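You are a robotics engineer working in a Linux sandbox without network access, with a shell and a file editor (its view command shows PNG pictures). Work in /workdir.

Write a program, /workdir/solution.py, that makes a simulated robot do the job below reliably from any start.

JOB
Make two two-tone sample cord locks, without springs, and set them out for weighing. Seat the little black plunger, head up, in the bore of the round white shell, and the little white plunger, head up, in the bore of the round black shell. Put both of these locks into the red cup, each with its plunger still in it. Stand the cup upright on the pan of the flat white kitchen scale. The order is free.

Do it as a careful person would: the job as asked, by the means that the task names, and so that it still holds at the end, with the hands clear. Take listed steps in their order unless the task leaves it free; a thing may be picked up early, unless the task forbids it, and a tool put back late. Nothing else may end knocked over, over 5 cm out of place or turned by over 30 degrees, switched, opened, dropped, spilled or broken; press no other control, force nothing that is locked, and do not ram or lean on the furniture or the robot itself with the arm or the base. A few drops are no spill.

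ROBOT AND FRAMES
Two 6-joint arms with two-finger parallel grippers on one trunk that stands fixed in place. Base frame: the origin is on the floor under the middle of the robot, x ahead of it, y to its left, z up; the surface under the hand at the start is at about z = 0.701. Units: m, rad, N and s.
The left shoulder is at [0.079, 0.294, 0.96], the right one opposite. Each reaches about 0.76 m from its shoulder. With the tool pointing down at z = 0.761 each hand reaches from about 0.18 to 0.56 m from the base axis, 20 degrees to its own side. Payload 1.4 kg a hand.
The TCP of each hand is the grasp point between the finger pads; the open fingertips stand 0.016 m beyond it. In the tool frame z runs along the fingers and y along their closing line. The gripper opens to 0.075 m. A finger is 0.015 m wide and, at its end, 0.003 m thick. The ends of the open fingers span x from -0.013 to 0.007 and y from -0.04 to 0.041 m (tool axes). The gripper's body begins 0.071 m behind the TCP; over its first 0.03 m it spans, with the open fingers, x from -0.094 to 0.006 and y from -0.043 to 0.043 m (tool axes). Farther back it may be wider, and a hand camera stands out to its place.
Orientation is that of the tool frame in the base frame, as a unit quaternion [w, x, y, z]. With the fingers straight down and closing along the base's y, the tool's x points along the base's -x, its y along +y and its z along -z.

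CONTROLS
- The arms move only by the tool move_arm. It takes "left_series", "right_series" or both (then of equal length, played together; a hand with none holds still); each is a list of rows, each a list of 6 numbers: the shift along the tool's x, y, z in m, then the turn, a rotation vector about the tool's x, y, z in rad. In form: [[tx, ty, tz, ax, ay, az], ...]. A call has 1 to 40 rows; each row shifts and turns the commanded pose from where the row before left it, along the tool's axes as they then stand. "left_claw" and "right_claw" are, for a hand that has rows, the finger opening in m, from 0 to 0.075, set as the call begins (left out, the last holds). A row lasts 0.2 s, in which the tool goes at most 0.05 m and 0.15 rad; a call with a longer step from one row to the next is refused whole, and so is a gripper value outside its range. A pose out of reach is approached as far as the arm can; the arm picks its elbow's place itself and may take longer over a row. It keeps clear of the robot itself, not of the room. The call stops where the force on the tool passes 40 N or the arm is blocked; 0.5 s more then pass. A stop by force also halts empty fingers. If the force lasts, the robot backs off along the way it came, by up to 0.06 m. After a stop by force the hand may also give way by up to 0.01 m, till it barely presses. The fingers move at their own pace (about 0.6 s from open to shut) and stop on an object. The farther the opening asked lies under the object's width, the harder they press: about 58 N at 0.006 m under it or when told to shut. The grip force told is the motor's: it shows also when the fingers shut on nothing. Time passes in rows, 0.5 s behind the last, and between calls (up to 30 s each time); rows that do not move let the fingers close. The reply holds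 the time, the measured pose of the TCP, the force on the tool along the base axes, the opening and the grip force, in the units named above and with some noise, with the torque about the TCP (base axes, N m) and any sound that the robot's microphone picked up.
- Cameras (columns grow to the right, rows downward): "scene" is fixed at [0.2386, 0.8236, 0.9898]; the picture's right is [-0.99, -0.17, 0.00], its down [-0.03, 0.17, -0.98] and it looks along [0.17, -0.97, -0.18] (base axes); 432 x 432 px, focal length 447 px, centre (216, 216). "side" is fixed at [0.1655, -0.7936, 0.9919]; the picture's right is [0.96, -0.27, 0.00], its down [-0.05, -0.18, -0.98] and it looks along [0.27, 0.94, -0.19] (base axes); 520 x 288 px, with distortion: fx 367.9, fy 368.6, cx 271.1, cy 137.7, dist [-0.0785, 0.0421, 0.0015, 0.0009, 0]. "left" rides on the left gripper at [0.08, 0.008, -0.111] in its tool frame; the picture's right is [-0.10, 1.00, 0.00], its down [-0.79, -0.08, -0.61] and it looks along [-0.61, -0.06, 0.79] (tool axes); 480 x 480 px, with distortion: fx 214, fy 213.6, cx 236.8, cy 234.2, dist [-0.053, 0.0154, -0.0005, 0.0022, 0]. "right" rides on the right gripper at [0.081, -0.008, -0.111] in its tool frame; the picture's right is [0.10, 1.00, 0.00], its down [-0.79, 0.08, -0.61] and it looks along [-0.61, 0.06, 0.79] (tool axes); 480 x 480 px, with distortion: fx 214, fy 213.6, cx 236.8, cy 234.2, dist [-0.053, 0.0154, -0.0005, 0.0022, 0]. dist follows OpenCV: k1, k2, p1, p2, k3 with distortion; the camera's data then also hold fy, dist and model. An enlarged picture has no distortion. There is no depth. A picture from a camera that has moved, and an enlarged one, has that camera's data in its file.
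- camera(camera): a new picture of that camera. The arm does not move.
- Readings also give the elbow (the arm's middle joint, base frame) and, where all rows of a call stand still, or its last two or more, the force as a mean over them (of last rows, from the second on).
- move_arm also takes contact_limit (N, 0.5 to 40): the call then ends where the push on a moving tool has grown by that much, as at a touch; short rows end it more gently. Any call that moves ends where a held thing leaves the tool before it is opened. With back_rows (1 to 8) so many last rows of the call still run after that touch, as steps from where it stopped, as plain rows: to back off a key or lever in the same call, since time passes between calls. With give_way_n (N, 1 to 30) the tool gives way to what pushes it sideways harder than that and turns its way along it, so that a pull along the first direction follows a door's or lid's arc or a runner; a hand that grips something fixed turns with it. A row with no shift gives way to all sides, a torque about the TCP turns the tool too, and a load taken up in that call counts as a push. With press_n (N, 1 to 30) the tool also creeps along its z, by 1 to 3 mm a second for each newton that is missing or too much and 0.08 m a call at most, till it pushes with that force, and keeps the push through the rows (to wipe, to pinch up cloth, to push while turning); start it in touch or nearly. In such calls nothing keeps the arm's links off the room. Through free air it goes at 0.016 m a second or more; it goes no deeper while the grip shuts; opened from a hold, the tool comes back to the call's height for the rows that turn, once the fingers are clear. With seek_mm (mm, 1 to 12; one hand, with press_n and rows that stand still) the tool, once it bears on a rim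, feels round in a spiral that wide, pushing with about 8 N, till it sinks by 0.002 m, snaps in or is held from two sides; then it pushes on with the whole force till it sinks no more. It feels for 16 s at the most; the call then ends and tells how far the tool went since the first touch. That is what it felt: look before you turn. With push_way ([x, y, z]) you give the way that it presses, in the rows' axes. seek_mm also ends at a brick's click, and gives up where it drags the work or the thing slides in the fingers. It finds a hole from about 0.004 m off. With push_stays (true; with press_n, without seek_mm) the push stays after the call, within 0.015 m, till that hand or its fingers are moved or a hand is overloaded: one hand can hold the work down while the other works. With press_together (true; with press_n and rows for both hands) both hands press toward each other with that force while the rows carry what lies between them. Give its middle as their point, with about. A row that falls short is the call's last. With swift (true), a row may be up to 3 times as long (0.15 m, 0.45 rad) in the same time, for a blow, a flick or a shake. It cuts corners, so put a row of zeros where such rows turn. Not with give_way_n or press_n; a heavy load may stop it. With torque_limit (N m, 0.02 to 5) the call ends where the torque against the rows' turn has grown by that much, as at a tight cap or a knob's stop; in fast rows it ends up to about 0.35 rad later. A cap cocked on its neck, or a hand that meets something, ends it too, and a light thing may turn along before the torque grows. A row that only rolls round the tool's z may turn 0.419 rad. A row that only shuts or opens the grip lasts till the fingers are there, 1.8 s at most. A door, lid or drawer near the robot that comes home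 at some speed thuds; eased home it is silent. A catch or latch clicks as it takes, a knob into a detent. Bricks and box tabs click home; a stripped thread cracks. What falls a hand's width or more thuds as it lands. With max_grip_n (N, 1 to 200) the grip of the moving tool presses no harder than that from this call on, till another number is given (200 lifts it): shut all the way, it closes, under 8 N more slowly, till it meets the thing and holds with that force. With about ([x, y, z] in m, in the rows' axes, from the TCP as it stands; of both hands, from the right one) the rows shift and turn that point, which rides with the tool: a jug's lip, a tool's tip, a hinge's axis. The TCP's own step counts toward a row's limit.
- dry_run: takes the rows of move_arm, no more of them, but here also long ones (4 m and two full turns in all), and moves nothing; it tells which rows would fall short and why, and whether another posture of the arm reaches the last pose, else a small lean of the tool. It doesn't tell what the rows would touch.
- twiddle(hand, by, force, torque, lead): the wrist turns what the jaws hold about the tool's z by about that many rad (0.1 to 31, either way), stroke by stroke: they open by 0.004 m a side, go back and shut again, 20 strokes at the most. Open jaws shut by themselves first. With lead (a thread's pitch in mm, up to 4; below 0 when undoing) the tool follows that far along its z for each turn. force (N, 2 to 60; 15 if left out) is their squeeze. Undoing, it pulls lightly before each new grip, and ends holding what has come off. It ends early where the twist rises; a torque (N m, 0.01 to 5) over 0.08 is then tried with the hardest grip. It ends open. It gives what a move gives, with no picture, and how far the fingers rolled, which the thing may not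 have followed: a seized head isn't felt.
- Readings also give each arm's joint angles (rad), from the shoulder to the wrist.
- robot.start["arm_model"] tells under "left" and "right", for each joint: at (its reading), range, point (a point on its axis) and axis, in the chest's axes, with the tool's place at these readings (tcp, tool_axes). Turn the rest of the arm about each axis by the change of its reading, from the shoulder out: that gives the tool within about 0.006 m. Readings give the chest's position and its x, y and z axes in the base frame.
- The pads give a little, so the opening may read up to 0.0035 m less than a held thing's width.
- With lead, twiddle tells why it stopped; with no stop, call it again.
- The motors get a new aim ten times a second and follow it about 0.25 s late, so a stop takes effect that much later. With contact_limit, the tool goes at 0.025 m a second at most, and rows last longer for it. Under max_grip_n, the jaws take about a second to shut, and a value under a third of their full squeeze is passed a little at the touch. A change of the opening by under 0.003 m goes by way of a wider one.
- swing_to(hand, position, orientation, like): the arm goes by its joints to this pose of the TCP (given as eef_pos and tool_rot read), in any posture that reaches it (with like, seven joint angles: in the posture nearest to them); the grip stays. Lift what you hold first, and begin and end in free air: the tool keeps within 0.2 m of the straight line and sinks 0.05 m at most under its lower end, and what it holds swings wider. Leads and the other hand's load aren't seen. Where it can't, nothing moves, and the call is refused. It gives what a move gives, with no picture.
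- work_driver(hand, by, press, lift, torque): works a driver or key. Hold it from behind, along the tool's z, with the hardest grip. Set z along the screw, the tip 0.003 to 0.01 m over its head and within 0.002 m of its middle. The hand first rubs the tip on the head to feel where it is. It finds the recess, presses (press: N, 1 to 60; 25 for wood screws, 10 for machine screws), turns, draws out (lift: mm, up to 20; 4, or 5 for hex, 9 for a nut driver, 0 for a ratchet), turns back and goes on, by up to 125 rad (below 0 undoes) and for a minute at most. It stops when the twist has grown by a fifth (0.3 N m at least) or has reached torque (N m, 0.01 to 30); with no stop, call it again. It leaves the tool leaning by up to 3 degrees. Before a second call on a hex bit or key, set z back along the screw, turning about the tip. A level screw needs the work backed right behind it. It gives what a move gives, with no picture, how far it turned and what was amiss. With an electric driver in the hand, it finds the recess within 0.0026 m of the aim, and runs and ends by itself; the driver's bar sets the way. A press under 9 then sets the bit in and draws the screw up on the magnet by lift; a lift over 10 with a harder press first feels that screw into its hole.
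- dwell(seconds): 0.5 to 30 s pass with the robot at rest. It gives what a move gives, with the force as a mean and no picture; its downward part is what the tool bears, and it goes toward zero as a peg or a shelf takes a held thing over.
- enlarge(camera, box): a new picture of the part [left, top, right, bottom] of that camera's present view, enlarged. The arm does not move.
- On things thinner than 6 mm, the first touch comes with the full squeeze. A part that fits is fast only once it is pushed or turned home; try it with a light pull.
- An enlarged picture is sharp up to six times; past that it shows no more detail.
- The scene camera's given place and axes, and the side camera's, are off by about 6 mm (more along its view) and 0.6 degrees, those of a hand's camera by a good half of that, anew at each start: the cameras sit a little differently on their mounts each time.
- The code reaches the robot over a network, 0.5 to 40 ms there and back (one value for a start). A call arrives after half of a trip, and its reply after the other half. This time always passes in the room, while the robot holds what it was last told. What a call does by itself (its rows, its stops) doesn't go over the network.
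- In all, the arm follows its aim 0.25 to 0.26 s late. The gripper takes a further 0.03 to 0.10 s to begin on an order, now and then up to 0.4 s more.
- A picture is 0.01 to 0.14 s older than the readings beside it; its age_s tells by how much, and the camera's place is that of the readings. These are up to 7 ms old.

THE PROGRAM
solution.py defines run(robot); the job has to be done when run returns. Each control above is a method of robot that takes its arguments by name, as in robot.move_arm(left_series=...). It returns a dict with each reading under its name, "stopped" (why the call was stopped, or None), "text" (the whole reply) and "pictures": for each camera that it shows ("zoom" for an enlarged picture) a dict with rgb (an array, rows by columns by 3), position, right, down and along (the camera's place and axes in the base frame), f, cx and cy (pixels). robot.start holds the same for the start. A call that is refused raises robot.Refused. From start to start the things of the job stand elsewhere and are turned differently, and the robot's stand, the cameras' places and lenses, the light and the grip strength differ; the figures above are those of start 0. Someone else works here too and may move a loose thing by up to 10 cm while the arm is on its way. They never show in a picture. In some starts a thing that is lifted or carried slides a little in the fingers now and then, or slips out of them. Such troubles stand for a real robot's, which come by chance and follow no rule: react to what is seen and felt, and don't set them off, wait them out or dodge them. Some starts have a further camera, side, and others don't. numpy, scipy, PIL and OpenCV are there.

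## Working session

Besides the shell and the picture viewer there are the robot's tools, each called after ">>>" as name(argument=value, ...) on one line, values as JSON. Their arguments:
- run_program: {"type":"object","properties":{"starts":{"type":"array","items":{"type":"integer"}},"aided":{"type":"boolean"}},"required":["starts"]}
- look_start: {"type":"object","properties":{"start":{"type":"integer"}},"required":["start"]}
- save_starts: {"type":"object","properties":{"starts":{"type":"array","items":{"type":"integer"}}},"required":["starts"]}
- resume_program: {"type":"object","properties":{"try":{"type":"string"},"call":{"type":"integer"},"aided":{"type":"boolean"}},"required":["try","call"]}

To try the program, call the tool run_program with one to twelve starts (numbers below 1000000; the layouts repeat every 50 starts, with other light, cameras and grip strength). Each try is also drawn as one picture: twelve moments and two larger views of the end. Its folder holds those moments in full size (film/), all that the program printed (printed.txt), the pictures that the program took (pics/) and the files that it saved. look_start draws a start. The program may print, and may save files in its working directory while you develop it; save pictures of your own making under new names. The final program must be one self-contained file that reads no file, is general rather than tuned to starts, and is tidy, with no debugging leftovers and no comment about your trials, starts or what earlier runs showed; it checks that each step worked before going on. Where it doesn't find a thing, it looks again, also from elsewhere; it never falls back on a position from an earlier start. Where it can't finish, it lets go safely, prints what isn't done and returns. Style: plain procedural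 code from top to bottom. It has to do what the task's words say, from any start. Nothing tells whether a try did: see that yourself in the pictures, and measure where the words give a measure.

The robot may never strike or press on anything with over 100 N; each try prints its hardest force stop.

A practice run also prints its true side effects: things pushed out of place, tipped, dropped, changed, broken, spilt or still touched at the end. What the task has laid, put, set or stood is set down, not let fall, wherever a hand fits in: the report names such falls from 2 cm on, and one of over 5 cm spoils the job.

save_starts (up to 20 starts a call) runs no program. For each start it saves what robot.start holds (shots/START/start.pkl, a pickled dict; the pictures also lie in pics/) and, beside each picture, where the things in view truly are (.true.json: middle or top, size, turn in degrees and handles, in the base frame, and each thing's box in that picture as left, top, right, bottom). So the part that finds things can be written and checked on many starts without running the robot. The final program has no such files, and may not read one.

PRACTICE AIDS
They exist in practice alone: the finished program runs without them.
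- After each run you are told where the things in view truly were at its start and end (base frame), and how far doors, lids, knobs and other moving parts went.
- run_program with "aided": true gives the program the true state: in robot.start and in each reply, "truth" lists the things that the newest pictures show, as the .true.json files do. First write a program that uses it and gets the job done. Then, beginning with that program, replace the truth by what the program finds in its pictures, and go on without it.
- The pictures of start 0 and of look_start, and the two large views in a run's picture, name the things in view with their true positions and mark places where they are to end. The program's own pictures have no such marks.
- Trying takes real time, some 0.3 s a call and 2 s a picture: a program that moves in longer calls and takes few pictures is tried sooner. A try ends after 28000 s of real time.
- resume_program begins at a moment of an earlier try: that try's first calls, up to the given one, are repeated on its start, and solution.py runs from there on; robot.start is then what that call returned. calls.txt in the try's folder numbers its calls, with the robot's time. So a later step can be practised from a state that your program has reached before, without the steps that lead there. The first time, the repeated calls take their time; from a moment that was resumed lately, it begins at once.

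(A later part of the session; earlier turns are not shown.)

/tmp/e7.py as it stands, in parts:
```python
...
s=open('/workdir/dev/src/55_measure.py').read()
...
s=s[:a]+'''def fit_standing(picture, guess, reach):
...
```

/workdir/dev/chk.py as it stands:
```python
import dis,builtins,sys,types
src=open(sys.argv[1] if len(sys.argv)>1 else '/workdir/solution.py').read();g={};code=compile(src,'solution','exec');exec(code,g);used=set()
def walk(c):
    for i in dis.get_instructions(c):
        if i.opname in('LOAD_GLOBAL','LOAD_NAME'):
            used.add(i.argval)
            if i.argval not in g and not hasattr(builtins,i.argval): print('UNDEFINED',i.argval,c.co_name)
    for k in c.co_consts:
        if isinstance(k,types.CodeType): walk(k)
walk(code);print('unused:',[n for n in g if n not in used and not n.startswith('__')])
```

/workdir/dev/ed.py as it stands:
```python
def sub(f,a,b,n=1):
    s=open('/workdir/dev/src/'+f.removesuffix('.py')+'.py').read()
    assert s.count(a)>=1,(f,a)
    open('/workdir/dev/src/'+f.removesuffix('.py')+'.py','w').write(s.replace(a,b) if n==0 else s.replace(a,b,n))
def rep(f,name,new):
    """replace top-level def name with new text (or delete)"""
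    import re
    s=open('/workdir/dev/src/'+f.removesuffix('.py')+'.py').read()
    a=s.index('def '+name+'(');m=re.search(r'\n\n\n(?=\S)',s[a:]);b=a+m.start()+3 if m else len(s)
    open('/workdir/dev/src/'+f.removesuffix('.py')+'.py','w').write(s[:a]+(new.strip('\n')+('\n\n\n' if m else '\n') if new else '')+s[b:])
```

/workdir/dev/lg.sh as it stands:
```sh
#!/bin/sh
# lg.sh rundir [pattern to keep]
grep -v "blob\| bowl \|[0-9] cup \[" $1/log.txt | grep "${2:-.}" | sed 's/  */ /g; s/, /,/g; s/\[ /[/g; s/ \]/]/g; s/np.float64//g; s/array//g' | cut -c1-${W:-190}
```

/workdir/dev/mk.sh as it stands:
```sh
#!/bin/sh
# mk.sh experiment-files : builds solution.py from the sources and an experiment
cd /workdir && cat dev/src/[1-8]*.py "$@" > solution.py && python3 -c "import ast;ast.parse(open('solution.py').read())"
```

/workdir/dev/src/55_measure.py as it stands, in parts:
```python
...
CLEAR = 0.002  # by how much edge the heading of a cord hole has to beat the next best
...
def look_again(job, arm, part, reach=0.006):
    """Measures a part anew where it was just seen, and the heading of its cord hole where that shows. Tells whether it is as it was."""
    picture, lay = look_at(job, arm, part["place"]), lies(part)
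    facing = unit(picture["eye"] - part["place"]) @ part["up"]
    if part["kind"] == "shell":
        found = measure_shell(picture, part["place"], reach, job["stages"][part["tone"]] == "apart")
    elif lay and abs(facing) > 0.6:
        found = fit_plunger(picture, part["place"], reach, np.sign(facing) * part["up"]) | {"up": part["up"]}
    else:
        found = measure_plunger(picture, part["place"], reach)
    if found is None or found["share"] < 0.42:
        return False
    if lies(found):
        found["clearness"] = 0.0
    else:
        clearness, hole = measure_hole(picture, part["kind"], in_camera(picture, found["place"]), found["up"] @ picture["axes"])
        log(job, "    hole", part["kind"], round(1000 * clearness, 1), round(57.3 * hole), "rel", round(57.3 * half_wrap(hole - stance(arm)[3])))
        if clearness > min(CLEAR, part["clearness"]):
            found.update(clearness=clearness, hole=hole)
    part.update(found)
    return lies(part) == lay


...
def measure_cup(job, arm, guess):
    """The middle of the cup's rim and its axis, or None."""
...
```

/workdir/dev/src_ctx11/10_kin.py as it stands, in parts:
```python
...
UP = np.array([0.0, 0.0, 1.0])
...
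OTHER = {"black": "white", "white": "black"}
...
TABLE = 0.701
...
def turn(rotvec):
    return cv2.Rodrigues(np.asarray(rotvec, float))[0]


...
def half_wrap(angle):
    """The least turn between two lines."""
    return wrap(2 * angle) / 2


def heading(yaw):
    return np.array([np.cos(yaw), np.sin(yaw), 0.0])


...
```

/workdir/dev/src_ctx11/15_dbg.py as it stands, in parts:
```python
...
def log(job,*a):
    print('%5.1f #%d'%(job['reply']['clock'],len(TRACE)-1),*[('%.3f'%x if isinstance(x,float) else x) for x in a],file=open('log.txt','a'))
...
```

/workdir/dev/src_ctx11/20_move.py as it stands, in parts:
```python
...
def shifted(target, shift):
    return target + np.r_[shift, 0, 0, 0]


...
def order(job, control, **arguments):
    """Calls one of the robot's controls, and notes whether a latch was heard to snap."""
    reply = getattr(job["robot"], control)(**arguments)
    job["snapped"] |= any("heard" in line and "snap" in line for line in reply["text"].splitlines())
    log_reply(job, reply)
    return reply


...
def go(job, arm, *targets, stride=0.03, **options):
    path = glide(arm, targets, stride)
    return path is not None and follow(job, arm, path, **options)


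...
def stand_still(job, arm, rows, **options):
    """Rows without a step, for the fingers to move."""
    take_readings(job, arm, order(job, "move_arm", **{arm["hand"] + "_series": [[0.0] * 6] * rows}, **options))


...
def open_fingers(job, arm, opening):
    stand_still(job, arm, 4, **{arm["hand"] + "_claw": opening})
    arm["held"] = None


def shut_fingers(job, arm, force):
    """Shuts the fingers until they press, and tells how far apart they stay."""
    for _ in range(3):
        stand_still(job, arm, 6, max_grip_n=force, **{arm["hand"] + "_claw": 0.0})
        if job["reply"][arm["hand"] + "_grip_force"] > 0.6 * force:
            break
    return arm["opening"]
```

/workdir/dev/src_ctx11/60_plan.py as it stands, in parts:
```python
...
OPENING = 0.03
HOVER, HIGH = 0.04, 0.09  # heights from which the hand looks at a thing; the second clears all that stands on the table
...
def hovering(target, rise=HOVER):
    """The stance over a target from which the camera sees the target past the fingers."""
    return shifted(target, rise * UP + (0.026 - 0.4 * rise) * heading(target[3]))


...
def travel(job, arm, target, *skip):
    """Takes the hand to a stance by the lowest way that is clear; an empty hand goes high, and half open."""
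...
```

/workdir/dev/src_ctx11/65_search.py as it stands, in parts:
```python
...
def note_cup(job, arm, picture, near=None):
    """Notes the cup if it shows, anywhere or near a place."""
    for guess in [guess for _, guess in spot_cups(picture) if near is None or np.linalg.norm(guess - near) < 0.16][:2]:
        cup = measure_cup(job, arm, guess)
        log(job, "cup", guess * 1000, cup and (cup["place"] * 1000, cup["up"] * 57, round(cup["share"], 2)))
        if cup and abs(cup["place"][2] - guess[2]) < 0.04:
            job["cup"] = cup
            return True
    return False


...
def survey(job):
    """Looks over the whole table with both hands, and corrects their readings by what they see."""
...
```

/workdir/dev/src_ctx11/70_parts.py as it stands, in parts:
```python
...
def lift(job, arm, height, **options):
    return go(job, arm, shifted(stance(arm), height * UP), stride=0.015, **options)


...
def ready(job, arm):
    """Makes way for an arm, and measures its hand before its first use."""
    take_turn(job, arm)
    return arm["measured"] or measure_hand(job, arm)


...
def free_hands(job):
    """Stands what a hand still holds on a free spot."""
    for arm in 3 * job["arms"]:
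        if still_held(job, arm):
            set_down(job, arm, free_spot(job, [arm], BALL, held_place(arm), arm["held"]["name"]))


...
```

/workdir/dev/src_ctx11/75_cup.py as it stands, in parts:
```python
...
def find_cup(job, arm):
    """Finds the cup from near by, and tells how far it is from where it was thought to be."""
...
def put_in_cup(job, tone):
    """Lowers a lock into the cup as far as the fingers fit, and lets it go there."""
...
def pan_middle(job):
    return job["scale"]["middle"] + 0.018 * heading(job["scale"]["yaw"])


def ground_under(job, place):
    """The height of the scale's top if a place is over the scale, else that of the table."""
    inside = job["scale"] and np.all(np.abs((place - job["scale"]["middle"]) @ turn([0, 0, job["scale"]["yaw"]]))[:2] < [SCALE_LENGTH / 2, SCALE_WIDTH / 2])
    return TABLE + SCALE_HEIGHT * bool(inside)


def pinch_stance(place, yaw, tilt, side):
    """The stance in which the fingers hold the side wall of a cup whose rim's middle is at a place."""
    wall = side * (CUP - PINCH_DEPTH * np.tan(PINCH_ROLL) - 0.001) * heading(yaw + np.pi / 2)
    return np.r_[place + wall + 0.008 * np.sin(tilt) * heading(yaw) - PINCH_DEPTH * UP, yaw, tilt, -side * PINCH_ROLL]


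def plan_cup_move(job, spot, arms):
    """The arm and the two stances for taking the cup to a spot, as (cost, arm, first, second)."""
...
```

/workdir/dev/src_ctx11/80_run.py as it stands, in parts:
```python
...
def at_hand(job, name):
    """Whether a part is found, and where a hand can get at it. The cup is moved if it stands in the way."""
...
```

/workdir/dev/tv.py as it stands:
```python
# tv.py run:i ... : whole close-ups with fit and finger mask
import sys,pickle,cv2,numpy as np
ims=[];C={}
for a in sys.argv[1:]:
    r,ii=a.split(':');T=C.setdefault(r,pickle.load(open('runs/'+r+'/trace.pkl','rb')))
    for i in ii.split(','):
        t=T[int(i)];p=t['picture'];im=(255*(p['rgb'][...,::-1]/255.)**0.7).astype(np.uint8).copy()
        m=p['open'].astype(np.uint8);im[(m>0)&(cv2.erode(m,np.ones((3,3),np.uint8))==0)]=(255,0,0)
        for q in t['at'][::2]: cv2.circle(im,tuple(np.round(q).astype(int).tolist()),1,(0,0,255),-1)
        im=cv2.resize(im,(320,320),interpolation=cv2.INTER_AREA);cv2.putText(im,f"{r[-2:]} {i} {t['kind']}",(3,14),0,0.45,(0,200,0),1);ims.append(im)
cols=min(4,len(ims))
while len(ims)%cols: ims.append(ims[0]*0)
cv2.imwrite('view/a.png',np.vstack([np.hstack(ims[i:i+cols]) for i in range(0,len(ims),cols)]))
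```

```bash
cd /workdir; W=150 dev/lg.sh runs/055_start281 | tail -42 | cut -c1-150; python3 dev/tv.py 055_start603:96,97,98,99,100 055_start605:106,107,108 055_start281:138,146,156,178
```

```text
618.9 #174 cup [463.2 50.55 765.22] [-2.72 -1.71 56.91] 0.879
620.5 #175 cup [461.26 50.77 764.29] [-2.91 -2.24 56.88] 0.878
622.5 #175 pinch miss [0.7 -0.4 2.6]
630.6 #175 pinched 3.900
632.0 #176 holds 1.000
635.7 #177 holds 1.000
637.7 #177 sank 6.228 [568.84 -312.91 795.01]
638.9 #177 sank 7.588 [568.05 -312.76 787.42]
640.0 #177 sank 5.942 [568.72 -312.69 781.47]
641.2 #177 sank 1.770 [570.83 -312.63 779.69]
647.4 #177 scale 0.514 [0.57 -0.3 0.72] -1.567
647.4 #178 SCALE 0.515 right [0.57 -0.28 0.77 0.12 0.5 -0.16]
658.9 #178 scale 0.512 [0.57 -0.3 0.72] -1.567
658.9 #179 MOVE CUP [0.57 -0.32 0.72] 0.514 right [0.57 -0.28 0.77 0.12 0.5 -0.16] [0.57 -0.28 0.77 0.12 0.5 -0.16]
665.0 #180 cup [578.44 -313.97 783.62] [-3.01 1.33 56.9] 0.866
666.2 #181 cup [576.34 -313.78 781.68] [-3.31 1.41 56.89] 0.874
668.2 #181 pinch miss [0.1 0.5 1.]
675.4 #181 pinched 4.700
676.4 #182 holds 1.000
677.6 #183 holds 1.000
679.5 #183 sank 9.203 [570.04 -315.05 797.27]
680.7 #183 sank 10.288 [566.7 -315.5 786.84]
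681.9 #183 sank 5.223 [567.38 -315.23 781.52]
683.0 #183 sank 1.447 [569.83 -315.35 780.14]
689.2 #183 scale 0.514 [0.57 -0.3 0.72] -1.567
689.2 #184 SCALE 0.513 right [0.57 -0.28 0.77 0.12 0.5 -0.16]
700.7 #184 scale 0.518 [0.57 -0.3 0.72] -1.567
700.7 #185 MOVE CUP [0.57 -0.32 0.72] 0.511 right [0.57 -0.28 0.77 0.12 0.5 -0.16] [0.57 -0.28 0.77 0.12 0.5 -0.16]
706.9 #186 cup [577.83 -312.64 783.66] [-3.02 1.42 56.9] 0.870
708.1 #187 cup [575.08 -311.69 781.22] [-3.28 1.32 56.89] 0.861
710.1 #187 pinch miss [4. -0.1 2.]
717.5 #187 pinched 3.400
718.4 #188 holds 1.000
719.7 #189 holds 1.000
721.6 #189 sank 10.790 [568.83 -315.19 797.55]
722.8 #189 sank 8.800 [567.47 -314.82 788.81]
724.0 #189 sank 7.198 [566.94 -315.16 781.59]
725.1 #189 sank 1.473 [570.8 -315.17 780.11]
731.3 #189 scale 0.522 [0.57 -0.3 0.72] -1.567
731.3 #190 SCALE 0.515 right [0.57 -0.28 0.77 0.12 0.5 -0.16]
743.1 #190 scale 0.538 [0.56 -0.3 0.72] -1.567
743.1 #191 OFF True [6. 27. 9.] [-2.95 1.93 56.89]
```

View /workdir/view/a.png

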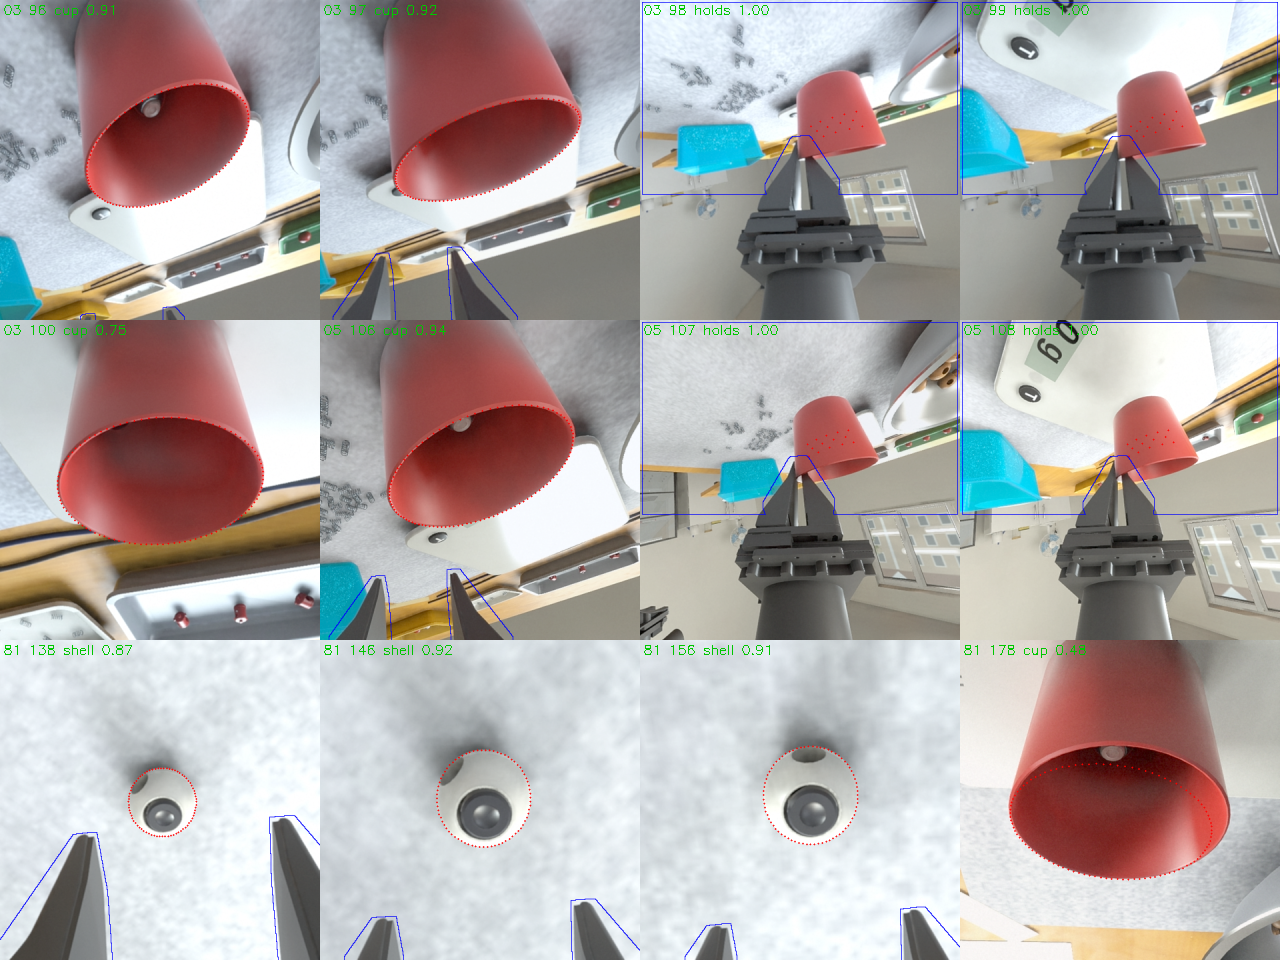

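```bash
cd /workdir; cat > dev/stub.py <<'E'
def run(robot):
    seen={}
    for cam in ('scene','left','right'):
        for t in robot.camera(camera=cam)['truth']:
            if t['name'] in('cord lock plunger','cord lock shell','red cup for rejects'):
                seen[str(t['centre'])+t['name']]=t
    for t in seen.values(): print(t['name'][-12:],t['centre'],'tilt',t.get('tilt'),'yaw',t.get('yaw'))
E
cp dev/stub.py solution.py; grep -n " 452\.\| 437\.\| 435\.\| 448\.\| 503\." runs/055_start281/calls.txt
```

```text
300:300 435.4 s move_arm
301:301 435.4 s enlarge
303:303 437.4 s move_arm
317:317 448.7 s move_arm
318:318 448.8 s enlarge
321:321 452.3 s move_arm
368:368 503.4 s move_arm
369:369 503.4 s enlarge
370:370 503.6 s enlarge
```

>>> resume_program(try="055_start603", call=227, aided=true)

```text
start 603: the program ran to its end; ended at 264 s after 3 calls; force stops 0; side effects: reject cup is still touched; picture: runs/056_start603/film.png
truly, at the start (base frame, m): cord lock plunger middle [0.282, 0.036, 0.709], turned -89.0 degrees; shell bore top [0.288, 0.262, 0.702], turned 109.0 degrees; cord lock plunger middle [0.269, -0.068, 0.709], turned -19.0 degrees; shell bore top [0.399, 0.109, 0.702], turned 107.0 degrees; cord lock shell middle [0.399, 0.109, 0.709], turned 107.0 degrees; red cup for rejects middle [0.51, 0.19, 0.734], turned -90.0 degrees; cord lock shell middle [0.288, 0.262, 0.709], turned 109.0 degrees; kitchen scale pan top [0.708, 0.16, 0.719], turned -90.0 degrees; cord lock middle [0.508, 0.329, 0.718], turned 20.0 degrees; cord lock middle [0.509, 0.35, 0.717], turned -157.0 degrees; cord lock middle [0.523, 0.309, 0.718], turned -3.0 degrees; cord lock middle [0.513, 0.376, 0.718], turned 151.0 degrees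; cord lock middle [0.532, 0.374, 0.718], turned 180.0 degrees; cord lock middle [0.541, 0.309, 0.718], turned -14.0 degrees; cord lock middle [0.539, 0.348, 0.718], turned 122.0 degrees; cord lock middle [0.527, 0.398, 0.718], turned -66.0 degrees
truly, at the end (base frame, m): shell bore top [0.668, 0.164, 0.768], turned 138.0 degrees; cord lock plunger middle [0.689, 0.141, 0.762], turned -43.0 degrees; shell bore top [0.7, 0.146, 0.768], turned 140.0 degrees; cord lock shell middle [0.694, 0.144, 0.765], turned 140.0 degrees; red cup for rejects middle [0.688, 0.162, 0.785], turned -103.0 degrees; cord lock shell middle [0.671, 0.159, 0.765], turned 138.0 degrees; kitchen scale pan top [0.708, 0.16, 0.719], turned -90.0 degrees; kitchen scale middle [0.69, 0.16, 0.71], turned -90.0 degrees; kitchen scale tare button middle [0.604, 0.105, 0.72], slid to -0.0 (shut 0.0, open 0.002); drawcord middle [0.828, 0.15, 0.702]; cord lock middle [0.585, 0.301, 0.718], turned 102.0 degrees; drawcord middle [0.85, 0.12, 0.702]; cord lock middle [0.615, 0.334, 0.718], turned -174.0 degrees; cord lock middle [0.578, 0.321, 0.718], turned -38.0 degrees; cord lock middle [0.541, 0.309, 0.718], turned -14.0 degrees; cord lock middle [0.558, 0.331, 0.718], turned -173.0 degrees
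truly, parts that move: captive push button slides from 0 (shut) to 3 (open) mm: -0 at the start, -0 to -0 on the way, -0 at the end; kitchen scale tare button slides from 0 (shut) to 2 (open) mm: -0 at the start, -0 to -0 on the way, -0 at the end
lock plunger [0.674, 0.155, 0.763] tilt 115 yaw -50.0
lock plunger [0.689, 0.141, 0.762] tilt 116 yaw -43.0
d lock shell [0.694, 0.144, 0.765] tilt 116 yaw 140.0
 for rejects [0.688, 0.162, 0.785] tilt 3 yaw -103.0
d lock shell [0.671, 0.159, 0.765] tilt 115 yaw 138.0
```

>>> resume_program(try="055_start603", call=223, aided=true)

```text
start 603: the program ran to its end; ended at 261 s after 3 calls; force stops 0; side effects: reject cup is still touched; picture: runs/057_start603/film.png
truly, at the start (base frame, m): cord lock plunger middle [0.282, 0.036, 0.709], turned -89.0 degrees; shell bore top [0.288, 0.262, 0.702], turned 109.0 degrees; cord lock plunger middle [0.269, -0.068, 0.709], turned -19.0 degrees; shell bore top [0.399, 0.109, 0.702], turned 107.0 degrees; cord lock shell middle [0.399, 0.109, 0.709], turned 107.0 degrees; red cup for rejects middle [0.51, 0.19, 0.734], turned -90.0 degrees; cord lock shell middle [0.288, 0.262, 0.709], turned 109.0 degrees; kitchen scale pan top [0.708, 0.16, 0.719], turned -90.0 degrees; cord lock middle [0.508, 0.329, 0.718], turned 20.0 degrees; cord lock middle [0.509, 0.35, 0.717], turned -157.0 degrees; cord lock middle [0.523, 0.309, 0.718], turned -3.0 degrees; cord lock middle [0.513, 0.376, 0.718], turned 151.0 degrees; cord lock middle [0.532, 0.374, 0.718], turned 180.0 degrees; cord lock middle [0.541, 0.309, 0.718], turned -14.0 degrees; cord lock middle [0.539, 0.348, 0.718], turned 122.0 degrees; cord lock middle [0.527, 0.398, 0.718], turned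 -66.0 degrees
truly, at the end (base frame, m): shell bore top [0.491, 0.184, 0.719], turned 110.0 degrees; cord lock plunger middle [0.518, 0.166, 0.713], turned -36.0 degrees; shell bore top [0.527, 0.172, 0.719], turned 146.0 degrees; cord lock shell middle [0.522, 0.169, 0.716], turned 146.0 degrees; red cup for rejects middle [0.513, 0.186, 0.736], turned -97.0 degrees; cord lock shell middle [0.495, 0.179, 0.716], turned 110.0 degrees; kitchen scale pan top [0.708, 0.16, 0.719], turned -90.0 degrees; small spring middle [0.518, 0.138, 0.703], turned 123.0 degrees; small spring middle [0.479, 0.128, 0.703], turned -148.0 degrees; small spring middle [0.532, 0.137, 0.703], turned 60.0 degrees; small spring middle [0.468, 0.125, 0.703], turned 104.0 degrees; small spring middle [0.456, 0.136, 0.703], turned -84.0 degrees; small spring middle [0.471, 0.117, 0.703], turned 34.0 degrees; small spring middle [0.452, 0.144, 0.703], turned -145.0 degrees; small spring middle [0.531, 0.12, 0.703], turned 160.0 degrees; small spring middle [0.504, 0.097, 0.703], turned -19.0 degrees
truly, parts that move: captive push button slides from 0 (shut) to 3 (open) mm: -0 at the start, -0 to -0 on the way, -0 at the end; kitchen scale tare button slides from 0 (shut) to 2 (open) mm: -0 at the start, -0 to -0 on the way, -0 at the end
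lock plunger [0.498, 0.176, 0.713] tilt 117 yaw -76.0
lock plunger [0.518, 0.166, 0.713] tilt 117 yaw -36.0
d lock shell [0.522, 0.169, 0.716] tilt 117 yaw 146.0
 for rejects [0.513, 0.186, 0.736] tilt 3 yaw -97.0
d lock shell [0.495, 0.179, 0.716] tilt 117 yaw 110.0
```

>>> resume_program(try="055_start281", call=321, aided=true)

```text
start 281: the program ran to its end; ended at 452 s after 3 calls; force stops 0; side effects: none; picture: runs/058_start281/film.png
truly, at the start (base frame, m): cord lock plunger middle [0.424, -0.047, 0.709], turned 123.0 degrees; shell bore top [0.626, 0.027, 0.702], turned 13.0 degrees; cord lock plunger middle [0.478, -0.024, 0.709], turned 24.0 degrees; shell bore top [0.633, 0.138, 0.702], turned 175.0 degrees; cord lock shell middle [0.633, 0.138, 0.709], turned 175.0 degrees; red cup for rejects middle [0.59, -0.11, 0.734], turned 180.0 degrees; cord lock shell middle [0.626, 0.027, 0.709], turned 13.0 degrees; kitchen scale pan top [0.56, -0.308, 0.719], turned 180.0 degrees; plastic box middle [0.3, -0.191, 0.74], turned -147.0 degrees; kitchen scale tare button middle [0.505, -0.204, 0.72], slid to -0.0 (shut 0.0, open 0.002); bowl of soapy water middle [0.088, -0.275, 0.725], turned 180.0 degrees; kitchen scale middle [0.56, -0.29, 0.71], turned 180.0 degrees; captive push button middle [0.235, -0.507, 0.712], slid to -0.0 (shut 0.0, open 0.003); cord lock middle [0.261, -0.517, 0.713], turned 55.0 degrees; cord lock middle [0.233, -0.514, 0.713], turned -145.0 degrees; drawcord middle [0.52, -0.45, 0.702]
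truly, at the end (base frame, m): cord lock plunger middle [0.346, 0.036, 0.711], turned -146.0 degrees; shell bore top [0.346, 0.035, 0.702], turned -3.0 degrees; shell bore top [0.616, -0.103, 0.706], turned 111.0 degrees; cord lock shell middle [0.616, -0.103, 0.713], turned 111.0 degrees; red cup for rejects middle [0.598, -0.111, 0.734], turned 179.0 degrees; cord lock shell middle [0.346, 0.035, 0.709], turned -3.0 degrees; kitchen scale pan top [0.56, -0.308, 0.719], turned 180.0 degrees; small spring middle [0.384, -0.044, 0.703], turned 109.0 degrees; small spring middle [0.381, -0.053, 0.703], turned 111.0 degrees; small spring middle [0.455, -0.042, 0.703], turned 15.0 degrees; small spring middle [0.46, -0.056, 0.703], turned 86.0 degrees; small spring middle [0.468, -0.047, 0.703], turned -93.0 degrees; small spring middle [0.476, -0.055, 0.703], turned 149.0 degrees; plastic box middle [0.3, -0.191, 0.74], turned -147.0 degrees; kitchen scale tare button middle [0.505, -0.204, 0.72], slid to -0.0 (shut 0.0, open 0.002); kitchen scale middle [0.56, -0.29, 0.71], turned 180.0 degrees
truly, parts that move: kitchen scale tare button slides from 0 (shut) to 2 (open) mm: -0 at the start, -0 to -0 on the way, -0 at the end; captive push button slides from 0 (shut) to 3 (open) mm: -0 at the start, -0 to -0 on the way, -0 at the end
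lock plunger [0.616, -0.103, 0.715] tilt 0 yaw -74.0
d lock shell [0.616, -0.103, 0.713] tilt 0 yaw 111.0
 for rejects [0.598, -0.111, 0.734] tilt 0 yaw 179.0
d lock shell [0.346, 0.035, 0.709] tilt 0 yaw -3.0
lock plunger [0.346, 0.036, 0.711] tilt 0 yaw -146.0
```

```bash
cd /workdir; W=150 dev/lg.sh runs/055_start281 | awk '/^358.9/{f=1} /^481.7/{f=0} f' | grep -v "bowl\|scale\| cup " | cut -c1-130; for s in 600 601 602 603 604 605 606 607 608 609; do echo -n "$s "; W=200 dev/lg.sh runs/055_start$s | grep "MOVE CUP\|pinch" | cut -d' ' -f3- | tr '\n' ' '; echo; done
```

```text
358.9 #103 SEAT white [('shell','white'),('plunger','black')] 0.769 0.799 right 0.200
368.9 #103 over right ('shell','white') 0.090 0.030 [0.35 0.03 0.71 0.86 0.2 0.]
373.3 #105 MOVED ('shell','white') [-9.25 24.05 -0.]
373.3 #105 over right ('shell','white') 0.040 0.132 [0.34 0.06 0.71 0.91 0.2 0.]
376.6 #106 hole shell 1.600 0 rel -52
376.6 #106 over right ('shell','white') 0.040 0.452 [0.33 0.06 0.71 1.82 0.2 0.]
379.7 #107 hole shell 1.800 177 rel 73
379.7 #107 over right ('shell','white') 0.040 0.463 [0.33 0.06 0.71 0.02 0.2 0.]
384.5 #108 hole shell 6.600 177 rel -4
384.5 #108 over right ('plunger','black') 0.090 0.089 [0.42 -0.04 0.71 0.77 0.2 0.]
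387.4 #109 hole plunger 1.400 123 rel 79
387.4 #110 over right ('plunger','black') 0.040 0.095 [0.42 -0.03 0.71 0.79 0.2 0.]
391.0 #111 hole plunger 5.400 123 rel 78
391.0 #111 SEAT white [] 0.541 1.158 right 0.200
391.0 #111 over right ('plunger','black') 0.040 0.678 [0.42 -0.03 0.71 0.05 0.2 0.]
401.5 #112 hole plunger 1.300 135 rel -48
401.5 #112 miss [10.55 -1.73 43.88] [-2.14 -0.6 56.96] 0.602
403.9 #113 hole plunger 1.000 126 rel -57
403.9 #113 miss [4.45 -0.24 14.83] [-5.12 -1.72 56.74] 0.637
405.6 #114 hole plunger 4.000 123 rel -59
405.6 #114 miss [0.55 0.07 1.23] [-5.99 -1.49 56.66] 0.641
408.7 #115 hole plunger 3.000 84 rel 82
408.7 #115 miss [4.78 -0.48 -5.19] [-1.66 -0.53 56.97] 0.531
410.6 #116 hole plunger 1.600 78 rel 75
410.6 #116 miss [-6.55 2.14 -1.46] [-4.7 -1.58 56.78] 0.615
412.3 #117 hole plunger 1.300 75 rel 72
412.3 #117 miss [-0.32 -2.19 3.2] [-4.86 -1.26 56.78] 0.625
414.2 #118 hole plunger 1.100 126 rel -57
414.2 #118 miss [-1.42 -1.09 0.94] [-5.34 -1.38 56.73] 0.631
417.3 #118 grip 9.100
420.0 #119 held [-1.19 -0. 16.53] [-1.59 -0.2 17. -5.85] 0.759
420.0 #119 over right ('shell','white') 0.040 0.329 [0.34 0.05 0.71 1.66 0.2 0.]
424.4 #120 hole shell 0.500 177 rel 82
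425.6 #121 held [-1.59 -0.2 17.] [-1.56 -0.17 16.95 -0.15] 0.803
425.6 #122 hole shell 1.200 177 rel 81
427.3 #123 bore miss [-2.37 -2.76 -4.84]
428.8 #124 bore miss [1.18 -0.43 1.19]
430.5 #125 bore miss [-0.48 -1.36 -4.78]
432.0 #126 bore miss [-0.55 -1.36 -2.99]
433.5 #127 bore miss [0.89 -0.01 -1.43]
433.5 #127 OVER 4 [0.9 -0. -1.4] 
435.4 #128 IN True [2.2 0.8 6.3] 
437.4 #128 over right ('shell','white') 0.040 0.294 [0.33 0.05 0.71 1.67 0.2 0.]
438.8 #129 hole shell 2.800 177 rel 81
440.0 #130 held [-1.56 -0.17 16.95] [-1.48 -0.12 16.83 -0.57] 0.840
440.0 #131 hole shell 1.100 0 rel 84
441.5 #132 bore miss [-2.24 -3.58 -2.38]
443.0 #133 bore miss [0.04 0.04 -1.94]
443.0 #133 OVER 1 [0. 0. -1.9] 
444.9 #134 IN True [-0.3 -0.5 3.1] 
446.8 #135 IN True [-0.6 -0.9 2.9] 
448.7 #136 IN True [0.6 -0.4 5.8] 
452.3 #136 LET GO 
452.3 #136 PUSH ('shell','white') 0.200 left 0.000
458.2 #136 over left ('shell','white') 0.090 0.000 [0.33 0.06 0.71 -0.73 0. 0.]
462.0 #138 MOVED ('shell','white') [15.75 -20.69 0.]
462.0 #138 over left ('shell','white') 0.040 0.034 [0.35 0.04 0.71 -0.74 0. 0.]
465.0 #139 hole shell 4.400 177 rel 40
467.9 #139 miss [12.94 -1.62 19.91] [-0. -0. 57.] 0.909
468.9 #140 hole shell 5.700 177 rel 39
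468.9 #140 miss [-0.49 -1.1 7.27] [0. -0. 57.] 0.891
469.8 #141 hole shell 6.800 177 rel 40
469.8 #141 miss [1.34 0.15 2.36] [0. -0. 57.] 0.878
472.1 #142 hole shell 8.100 177 rel 39
474.3 #142 pushed 5 [-2.3 -0.2 -8.1] 
474.3 #143 hole shell 7.300 177 rel 39
476.4 #143 pushed 10 [-2.2 -0.1 -8.7] 
476.4 #144 hole shell 7.200 177 rel 39
478.5 #144 pushed 15 [-2.5 -1.1 -8.5] 
478.5 #144 ended [-2.5 -1.1 -8.5]
480.4 #145 hole shell 6.000 177 rel 39
480.4 #145 SNAPPED False 
600 MOVE CUP [0.65 0.12 0.72] 1.524 left [0.45 0.11 0.75 -0.52 0.75 0.16] [0.63 0.09 0.77 -0.59 0.75 0.16] pinch miss [-0.8 1.3 2.9] pinched 5.000 
601 MOVE CUP [0.69 0.06 0.72] 3.202 left [0.5 0.12 0.75 0.45 0.92 -0.16] [0.69 0.1 0.77 0.09 0.92 -0.16] pinch miss [0.1 2.5 0.1] pinched 6.100 
602 MOVE CUP [0.69 0.13 0.72] 2.431 left [0.5 0.11 0.75 -0.48 0.92 0.16] [0.68 0.09 0.77 -0.41 0.92 0.16] pinch miss [0.7 0.4 -0.4] pinched 6.200 
603 MOVE CUP [0.7 0.17 0.72] 2.304 left [0.51 0.15 0.75 -0.39 0.85 0.16] [0.68 0.14 0.77 -0.5 0.85 0.16] pinch miss [-0.4 1.3 -0.6] pinched 5.200 
604 MOVE CUP [0.65 0.17 0.72] 1.314 left [0.45 0.16 0.75 -0.4 0.75 0.16] [0.63 0.13 0.77 -0.52 0.75 0.16] pinch miss [-0.3 0.7 2.5] pinched 5.000 
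605 MOVE CUP [0.64 0.12 0.72] 1.495 left [0.41 0.11 0.75 -0.56 0.75 0.16] [0.63 0.08 0.77 -0.6 0.75 0.16] pinch miss [0.9 0.7 1.4] pinched 4.900 
606 MOVE CUP [0.68 0.07 0.72] 2.896 left [0.5 0.12 0.75 0.44 0.92 -0.16] [0.69 0.11 0.77 0.1 0.92 -0.16] pinch miss [-0.4 -0.9 -0.5] pinched 7.000 MOVE CUP [0.68 0.06 0.72] 4.132 left [0.7 0.1 0.77 0.1 0.92 -0.16] [0.69 0.1 0.77 0.09 0.92 -0.16] pinch miss [-0.1 -2.3 -2.7] pinched 7.400 
607 MOVE CUP [0.65 0.11 0.72] 1.657 left [0.46 0.1 0.75 -0.53 0.75 0.16] [0.63 0.08 0.77 -0.6 0.75 0.16] pinch miss [1.6 0.6 0.7] pinched 5.000 
608 MOVE CUP [0.35 0.03 0.7] 0.183 left [0.49 0.17 0.75 -0.37 0.3 0.16] [0.32 0.01 0.75 -0.9 0.3 0.16] pinch miss [-2.1 -0. -0.8] pinched 4.300 MOVE CUP [0.65 0.16 0.72] 1.404 left [0.38 0.06 0.75 -0.74 0.75 -0.16] [0.65 0.2 0.77 0.22 0.75 -0.16] pinch miss [2.7 -0.2 2.3] pinched 5.200 
609 MOVE CUP [0.65 0.06 0.72] 2.096 left [0.37 0.11 0.75 -1.08 0.85 -0.16] [0.65 0.09 0.77 0.06 0.85 -0.16] pinch miss [-0.3 2.1 0.1] pinched 6.100 
```

```bash
cd /workdir; cat > solution.py <<'E'
def run(robot):
    t=[robot.start['clock']]
    def c(o,f,move=0.0):
        r=robot.move_arm(left_series=[[0,0,move,0,0,0]],left_claw=o,max_grip_n=f)
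        print('to %.1f f %g mv %g: %.2f s open %.1f force %.1f'%(o*1000,f,move,r['clock']-t[0],r['left_opening']*1000,r['left_grip_force']));t[0]=r['clock']
    for f in (5,1,15):
        for o in (0.03,0.013,0.0066,0.0005,0.03,0.0005,0.012,0.0,0.012,0.004,0.0): c(o,f)
        for o in (0.03,0.013,0.0066,0.0005,0.03,0.0005,0.0005,0.012,0.0,0.012,0.004): c(o,f,0.001)
E
python3 dev/tv.py 055_start281:111,113,114,115,116,117,118,119
```

```text
(no output)
```

>>> run_program(starts=[603], aided=true)

```text
start 603: the program ran to its end; ended at 75 s after 66 calls; force stops 0; side effects: none; picture: runs/059_start603/film.png
truly, at the start (base frame, m): cord lock plunger middle [0.282, 0.036, 0.709], turned -89.0 degrees; shell bore top [0.288, 0.262, 0.702], turned 109.0 degrees; cord lock plunger middle [0.269, -0.068, 0.709], turned -19.0 degrees; shell bore top [0.399, 0.109, 0.702], turned 107.0 degrees; cord lock shell middle [0.399, 0.109, 0.709], turned 107.0 degrees; red cup for rejects middle [0.51, 0.19, 0.734], turned -90.0 degrees; cord lock shell middle [0.288, 0.262, 0.709], turned 109.0 degrees; kitchen scale pan top [0.708, 0.16, 0.719], turned -90.0 degrees; cord lock middle [0.508, 0.329, 0.718], turned 20.0 degrees; cord lock middle [0.509, 0.35, 0.717], turned -157.0 degrees; cord lock middle [0.523, 0.309, 0.718], turned -3.0 degrees; cord lock middle [0.513, 0.376, 0.718], turned 151.0 degrees; cord lock middle [0.532, 0.374, 0.718], turned 180.0 degrees; cord lock middle [0.541, 0.309, 0.718], turned -14.0 degrees; cord lock middle [0.539, 0.348, 0.718], turned 122.0 degrees; cord lock middle [0.527, 0.398, 0.718], turned -66.0 degrees
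truly, at the end (base frame, m): cord lock plunger middle [0.282, 0.036, 0.709], turned -89.0 degrees; shell bore top [0.288, 0.262, 0.702], turned 109.0 degrees; cord lock plunger middle [0.269, -0.068, 0.709], turned -19.0 degrees; shell bore top [0.399, 0.109, 0.702], turned 107.0 degrees; cord lock shell middle [0.399, 0.109, 0.709], turned 107.0 degrees; red cup for rejects middle [0.51, 0.19, 0.734], turned -90.0 degrees; cord lock shell middle [0.288, 0.262, 0.709], turned 109.0 degrees; kitchen scale pan top [0.708, 0.16, 0.719], turned -90.0 degrees; cord lock middle [0.508, 0.329, 0.718], turned 20.0 degrees; cord lock middle [0.509, 0.35, 0.717], turned -157.0 degrees; cord lock middle [0.513, 0.376, 0.718], turned 151.0 degrees; cord lock middle [0.523, 0.309, 0.718], turned -3.0 degrees; cord lock middle [0.532, 0.374, 0.718], turned 180.0 degrees; cord lock middle [0.541, 0.309, 0.718], turned -14.0 degrees; cord lock middle [0.539, 0.348, 0.718], turned 122.0 degrees; cord lock middle [0.527, 0.398, 0.718], turned -66.0 degrees
 14.0 force 0.1
to 6.6 f 5 mv 0.001: 0.70 s open 6.0 force 0.0
to 0.5 f 5 mv 0.001: 1.20 s open 0.0 force 11.1
to 30.0 f 5 mv 0.001: 1.30 s open 30.0 force 0.0
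to 0.5 f 5 mv 0.001: 1.20 s open 14.0 force 0.0
to 0.5 f 5 mv 0.001: 0.70 s open 0.0 force 11.0
to 12.0 f 5 mv 0.001: 1.20 s open 12.0 force 0.1
to 0.0 f 5 mv 0.001: 1.30 s open 0.0 force 0.1
to 12.0 f 5 mv 0.001: 0.70 s open 12.0 force 0.1
to 4.0 f 5 mv 0.001: 1.20 s open 4.0 force 0.0
to 30.0 f 1 mv 0: 0.90 s open 30.0 force 0.1
to 13.0 f 1 mv 0: 1.80 s open 11.1 force 0.1
to 6.6 f 1 mv 0: 0.90 s open 6.0 force 0.0
to 0.5 f 1 mv 0: 0.70 s open 0.0 force 11.0
to 30.0 f 1 mv 0: 0.90 s open 30.0 force 0.1
to 0.5 f 1 mv 0: 2.30 s open 0.0 force 10.9
to 12.0 f 1 mv 0: 1.00 s open 12.0 force 0.1
to 0.0 f 1 mv 0: 0.90 s open 0.0 force 0.0
to 12.0 f 1 mv 0: 0.90 s open 12.0 force 0.0
to 4.0 f 1 mv 0: 1.60 s open 4.0 force 0.0
to 0.0 f 1 mv 0: 0.90 s open 0.0 force 32.4
to 30.0 f 1 mv 0.001: 1.30 s open 30.0 force 0.1
to 13.0 f 1 mv 0.001: 0.70 s open 20.0 force 0.0
to 6.6 f 1 mv 0.001: 0.70 s open 8.1 force 0.0
to 0.5 f 1 mv 0.001: 0.70 s open 0.0 force 10.9
to 30.0 f 1 mv 0.001: 1.30 s open 30.0 force 0.1
to 0.5 f 1 mv 0.001: 0.70 s open 20.0 force 0.0
to 0.5 f 1 mv 0.001: 0.80 s open 6.0 force 0.0
to 12.0 f 1 mv 0.001: 1.20 s open 12.0 force 0.0
to 0.0 f 1 mv 0.001: 1.30 s open 0.0 force 0.0
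to 12.0 f 1 mv 0.001: 1.20 s open 12.0 force 0.0
to 4.0 f 1 mv 0.001: 1.20 s open 3.6 force 0.0
to 30.0 f 15 mv 0: 0.90 s open 29.6 force 0.0
to 13.0 f 15 mv 0: 1.60 s open 12.7 force 0.2
to 6.6 f 15 mv 0: 0.70 s open 9.6 force 0.1
to 0.5 f 15 mv 0: 1.30 s open 0.6 force 0.0
to 30.0 f 15 mv 0: 0.90 s open 29.6 force 0.1
to 0.5 f 15 mv 0: 2.20 s open 0.0 force 39.3
to 12.0 f 15 mv 0: 0.90 s open 12.0 force 0.0
to 0.0 f 15 mv 0: 1.10 s open 0.0 force 43.7
to 12.0 f 15 mv 0: 0.90 s open 12.0 force 0.1
to 4.0 f 15 mv 0: 1.40 s open 4.0 force 0.0
to 0.0 f 15 mv 0: 1.00 s open 0.0 force 31.5
to 30.0 f 15 mv 0.001: 0.70 s open 30.0 force 0.0
to 13.0 f 15 mv 0.001: 0.80 s open 18.1 force 0.0
to 6.6 f 15 mv 0.001: 0.70 s open 8.2 force 0.1
to 0.5 f 15 mv 0.001: 0.70 s open 0.4 force 0.1
to 30.0 f 15 mv 0.001: 1.30 s open 30.4 force 0.0
to 0.5 f 15 mv 0.001: 1.20 s open 12.5 force 0.1
to 0.5 f 15 mv 0.001: 0.70 s open 0.0 force 44.3
to 12.0 f 15 mv 0.001: 1.20 s open 12.0 force 0.0
to 0.0 f 15 mv 0.001: 1.30 s open 0.0 force 0.0
to 12.0 f 15 mv 0.001: 0.70 s open 12.0 force 0.0
to 4.0 f 15 mv 0.001: 1.20 s open 4.0 force 0.1
```

View /workdir/view/a.png

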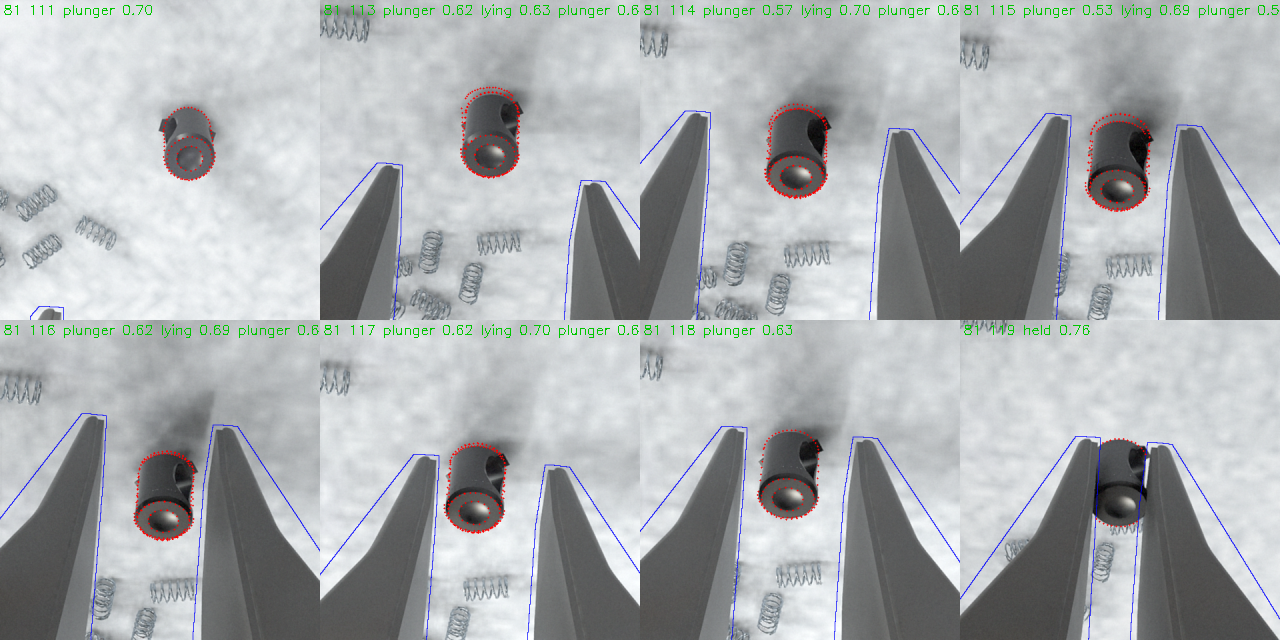

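```bash
cd /workdir; cat > solution.py <<'E'
import time
def run(robot):
    for f in (5,15,8,200):
        robot.move_arm(left_series=[[0]*6]*5,left_claw=0.075 if f==200 else 0.04,max_grip_n=200)
        r=robot.move_arm(left_series=[[0,0,0.001,0,0,0]],left_claw=0.002,max_grip_n=f)
        t0=r['clock'];out=[]
        for i in range(28):
            time.sleep(0.02)
            r=robot.dry_run(left_series=[[0]*6])
            if 'left_opening' not in r: r=robot.enlarge(camera='left',box=[0,0,80,80])
            out.append('%.2f:%.1f'%(r['clock']-t0,1000*r['left_opening']))
            if f==200 and i>2: break
        print(f,*out)
E
```

```text
(no output)
```

>>> run_program(starts=[603], aided=true)

```text
start 603: the program crashed; ended at 3 s after 4 calls; force stops 0; side effects: none; picture: runs/060_start603/film.png
truly, at the start (base frame, m): cord lock plunger middle [0.282, 0.036, 0.709], turned -89.0 degrees; shell bore top [0.288, 0.262, 0.702], turned 109.0 degrees; cord lock plunger middle [0.269, -0.068, 0.709], turned -19.0 degrees; shell bore top [0.399, 0.109, 0.702], turned 107.0 degrees; cord lock shell middle [0.399, 0.109, 0.709], turned 107.0 degrees; red cup for rejects middle [0.51, 0.19, 0.734], turned -90.0 degrees; cord lock shell middle [0.288, 0.262, 0.709], turned 109.0 degrees; kitchen scale pan top [0.708, 0.16, 0.719], turned -90.0 degrees; cord lock middle [0.508, 0.329, 0.718], turned 20.0 degrees; cord lock middle [0.509, 0.35, 0.717], turned -157.0 degrees; cord lock middle [0.523, 0.309, 0.718], turned -3.0 degrees; cord lock middle [0.513, 0.376, 0.718], turned 151.0 degrees; cord lock middle [0.532, 0.374, 0.718], turned 180.0 degrees; cord lock middle [0.541, 0.309, 0.718], turned -14.0 degrees; cord lock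 middle [0.539, 0.348, 0.718], turned 122.0 degrees; cord lock middle [0.527, 0.398, 0.718], turned -66.0 degrees
truly, at the end (base frame, m): cord lock plunger middle [0.282, 0.036, 0.709], turned -89.0 degrees; shell bore top [0.288, 0.262, 0.702], turned 109.0 degrees; cord lock plunger middle [0.269, -0.068, 0.709], turned -19.0 degrees; shell bore top [0.399, 0.109, 0.702], turned 107.0 degrees; cord lock shell middle [0.399, 0.109, 0.709], turned 107.0 degrees; red cup for rejects middle [0.51, 0.19, 0.734], turned -90.0 degrees; cord lock shell middle [0.288, 0.262, 0.709], turned 109.0 degrees; kitchen scale pan top [0.708, 0.16, 0.719], turned -90.0 degrees; cord lock middle [0.508, 0.329, 0.718], turned 20.0 degrees; cord lock middle [0.509, 0.35, 0.717], turned -157.0 degrees; cord lock middle [0.513, 0.376, 0.718], turned 151.0 degrees; cord lock middle [0.523, 0.309, 0.718], turned -3.0 degrees; cord lock middle [0.532, 0.374, 0.718], turned 180.0 degrees; cord lock middle [0.541, 0.309, 0.718], turned -14.0 degrees; cord lock middle [0.539, 0.348, 0.718], turned 122.0 degrees; cord lock middle [0.527, 0.398, 0.718], turned -66.0 degrees
Traceback (most recent call last):
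  File "solution.py", line 11, in run
    out.append('%.2f:%.1f'%(r['clock']-t0,1000*r['left_opening']))
                            ~^^^^^^^^^
KeyError: 'clock'
```

```bash
cd /workdir; python3 - <<'E'
exec(open('dev/ed.py').read())
sub('55_measure','''        if clearness > min(CLEAR, part["clearness"]):
            found.update(clearness=clearness, hole=hole)
''','''        if clearness > part["clearness"] or clearness > CLEAR and abs(half_wrap(hole - part["hole"])) < 0.3:
            found.update(clearness=max(clearness, part["clearness"]), hole=hole)
        elif clearness > CLEAR:  # a view that tells otherwise weakens what was known
            found["clearness"] = max(CLEAR, part["clearness"] - clearness)
''')
sub('65_search','''        cup = measure_cup(job, arm, guess)
        log(job, "cup"''','''        toward = picture["eye"] - guess
        guess = guess + toward / toward[2] * (ground_under(job, guess) - TABLE)
        cup = measure_cup(job, arm, guess)
        log(job, "cup"''')
sub('75_cup','0.008 * np.sin(tilt) * heading(yaw)','0.006 * np.sin(tilt) * heading(yaw)')
E
cat > dev/exp_g.py <<'E'


def cup_truth(job,arm):
    T=order(job,'camera',camera=arm['hand'])['truth']
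    c=[t for t in T if t['name']=='red cup for rejects']
    if not c: return None,[]
    c=c[0]
    S=[t for t in T if t['name']=='cord lock shell' and np.linalg.norm(np.array(t['centre'])-c['centre'])<0.05]
    return c,sorted(S,key=lambda t:t['centre'][0])

def close_variant(job,arm,v):
    k=arm['hand']+'_claw'
    if v=='A':
        for o in (0.0132,0.0099,0.0066,0.0033): stand_still(job,arm,2,max_grip_n=5,**{k:o})
        shut_fingers(job,arm,15)
    if v=='B':
        for o in (0.0132,0.0099,0.0066,0.0033): stand_still(job,arm,2,max_grip_n=5,**{k:o})
    if v=='C':
        for o in (0.0132,0.0099,0.0066,0.0033): stand_still(job,arm,2,max_grip_n=15,**{k:o})
    if v=='D':
        for o in (0.0132,0.003): stand_still(job,arm,2,max_grip_n=1,**{k:o})
    if v=='E':
        stand_still(job,arm,2,max_grip_n=5,**{k:0.0132})
        stand_still(job,arm,4,max_grip_n=15,**{k:0.002})

def do_job(job):
    survey(job)
    for tone in OTHER:
        job['patience']=4
        for _ in range(4):
            if tone not in job['filled'] and at_hand(job,('shell',tone)): free_hands(job);put_in_cup(job,tone)
    cost,arm,first,second=plan_cup_move(job,pan_middle(job)-[0.02,0,0],job['arms'])
    log(job,'PLAN',cost,first,job['filled'].keys())
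    ready(job,arm)
    pinch=lambda:pinch_stance(job['cup']['place'],*first[3:5],-np.sign(first[5]))
    travel(job,arm,hovering(first,HIGH));find_cup(job,arm)
    order_=VARIANTS[int(abs(job['robot'].start['left_eef_pos'][0])*1e4)%len(VARIANTS)]
    show=lambda c,S:'%s y%d t%d | '%(np.round(np.array(c['centre'])*1000).astype(int).tolist(),c['yaw'],c['tilt'])+' '.join('%s y%d t%d'%(np.round((np.array(s['centre'])-c['centre'])[:2]@turn([0,0,np.radians(c['yaw'])])[:2,:2]*1000).astype(int).tolist(),(s['yaw']-c['yaw'])%360,s['tilt']) for s in S) if c else ''
    for i,v in enumerate(order_):
        go(job,arm,shifted(pinch(),0.06*UP));find_cup(job,arm)
        off=(0.004,-0.004)[i%2]*heading(first[3])
        go(job,arm,shifted(pinch(),0.035*UP+off),shifted(pinch(),off),stride=0.012)
        log(job,'X before ',show(*cup_truth(job,arm)))
        close_variant(job,arm,v)
        c,S=cup_truth(job,arm)
        log(job,'X',v,'%.1f %.0fN'%(arm['opening']*1000,job['reply'][arm['hand']+'_grip_force']),show(c,S))
        open_fingers(job,arm,OPENING);lift(job,arm,HOVER)
        if S and all(s['tilt']>30 for s in S): break

VARIANTS=['DDBBCCEEAA','BBCCEEDDAA','CCEEDDBBAA','EEDDBBCCAA']
E
dev/mk.sh dev/none.py; python3 dev/chk.py; dev/mk.sh dev/exp_g.py
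```

```text
unused: ['time', 'run']
```

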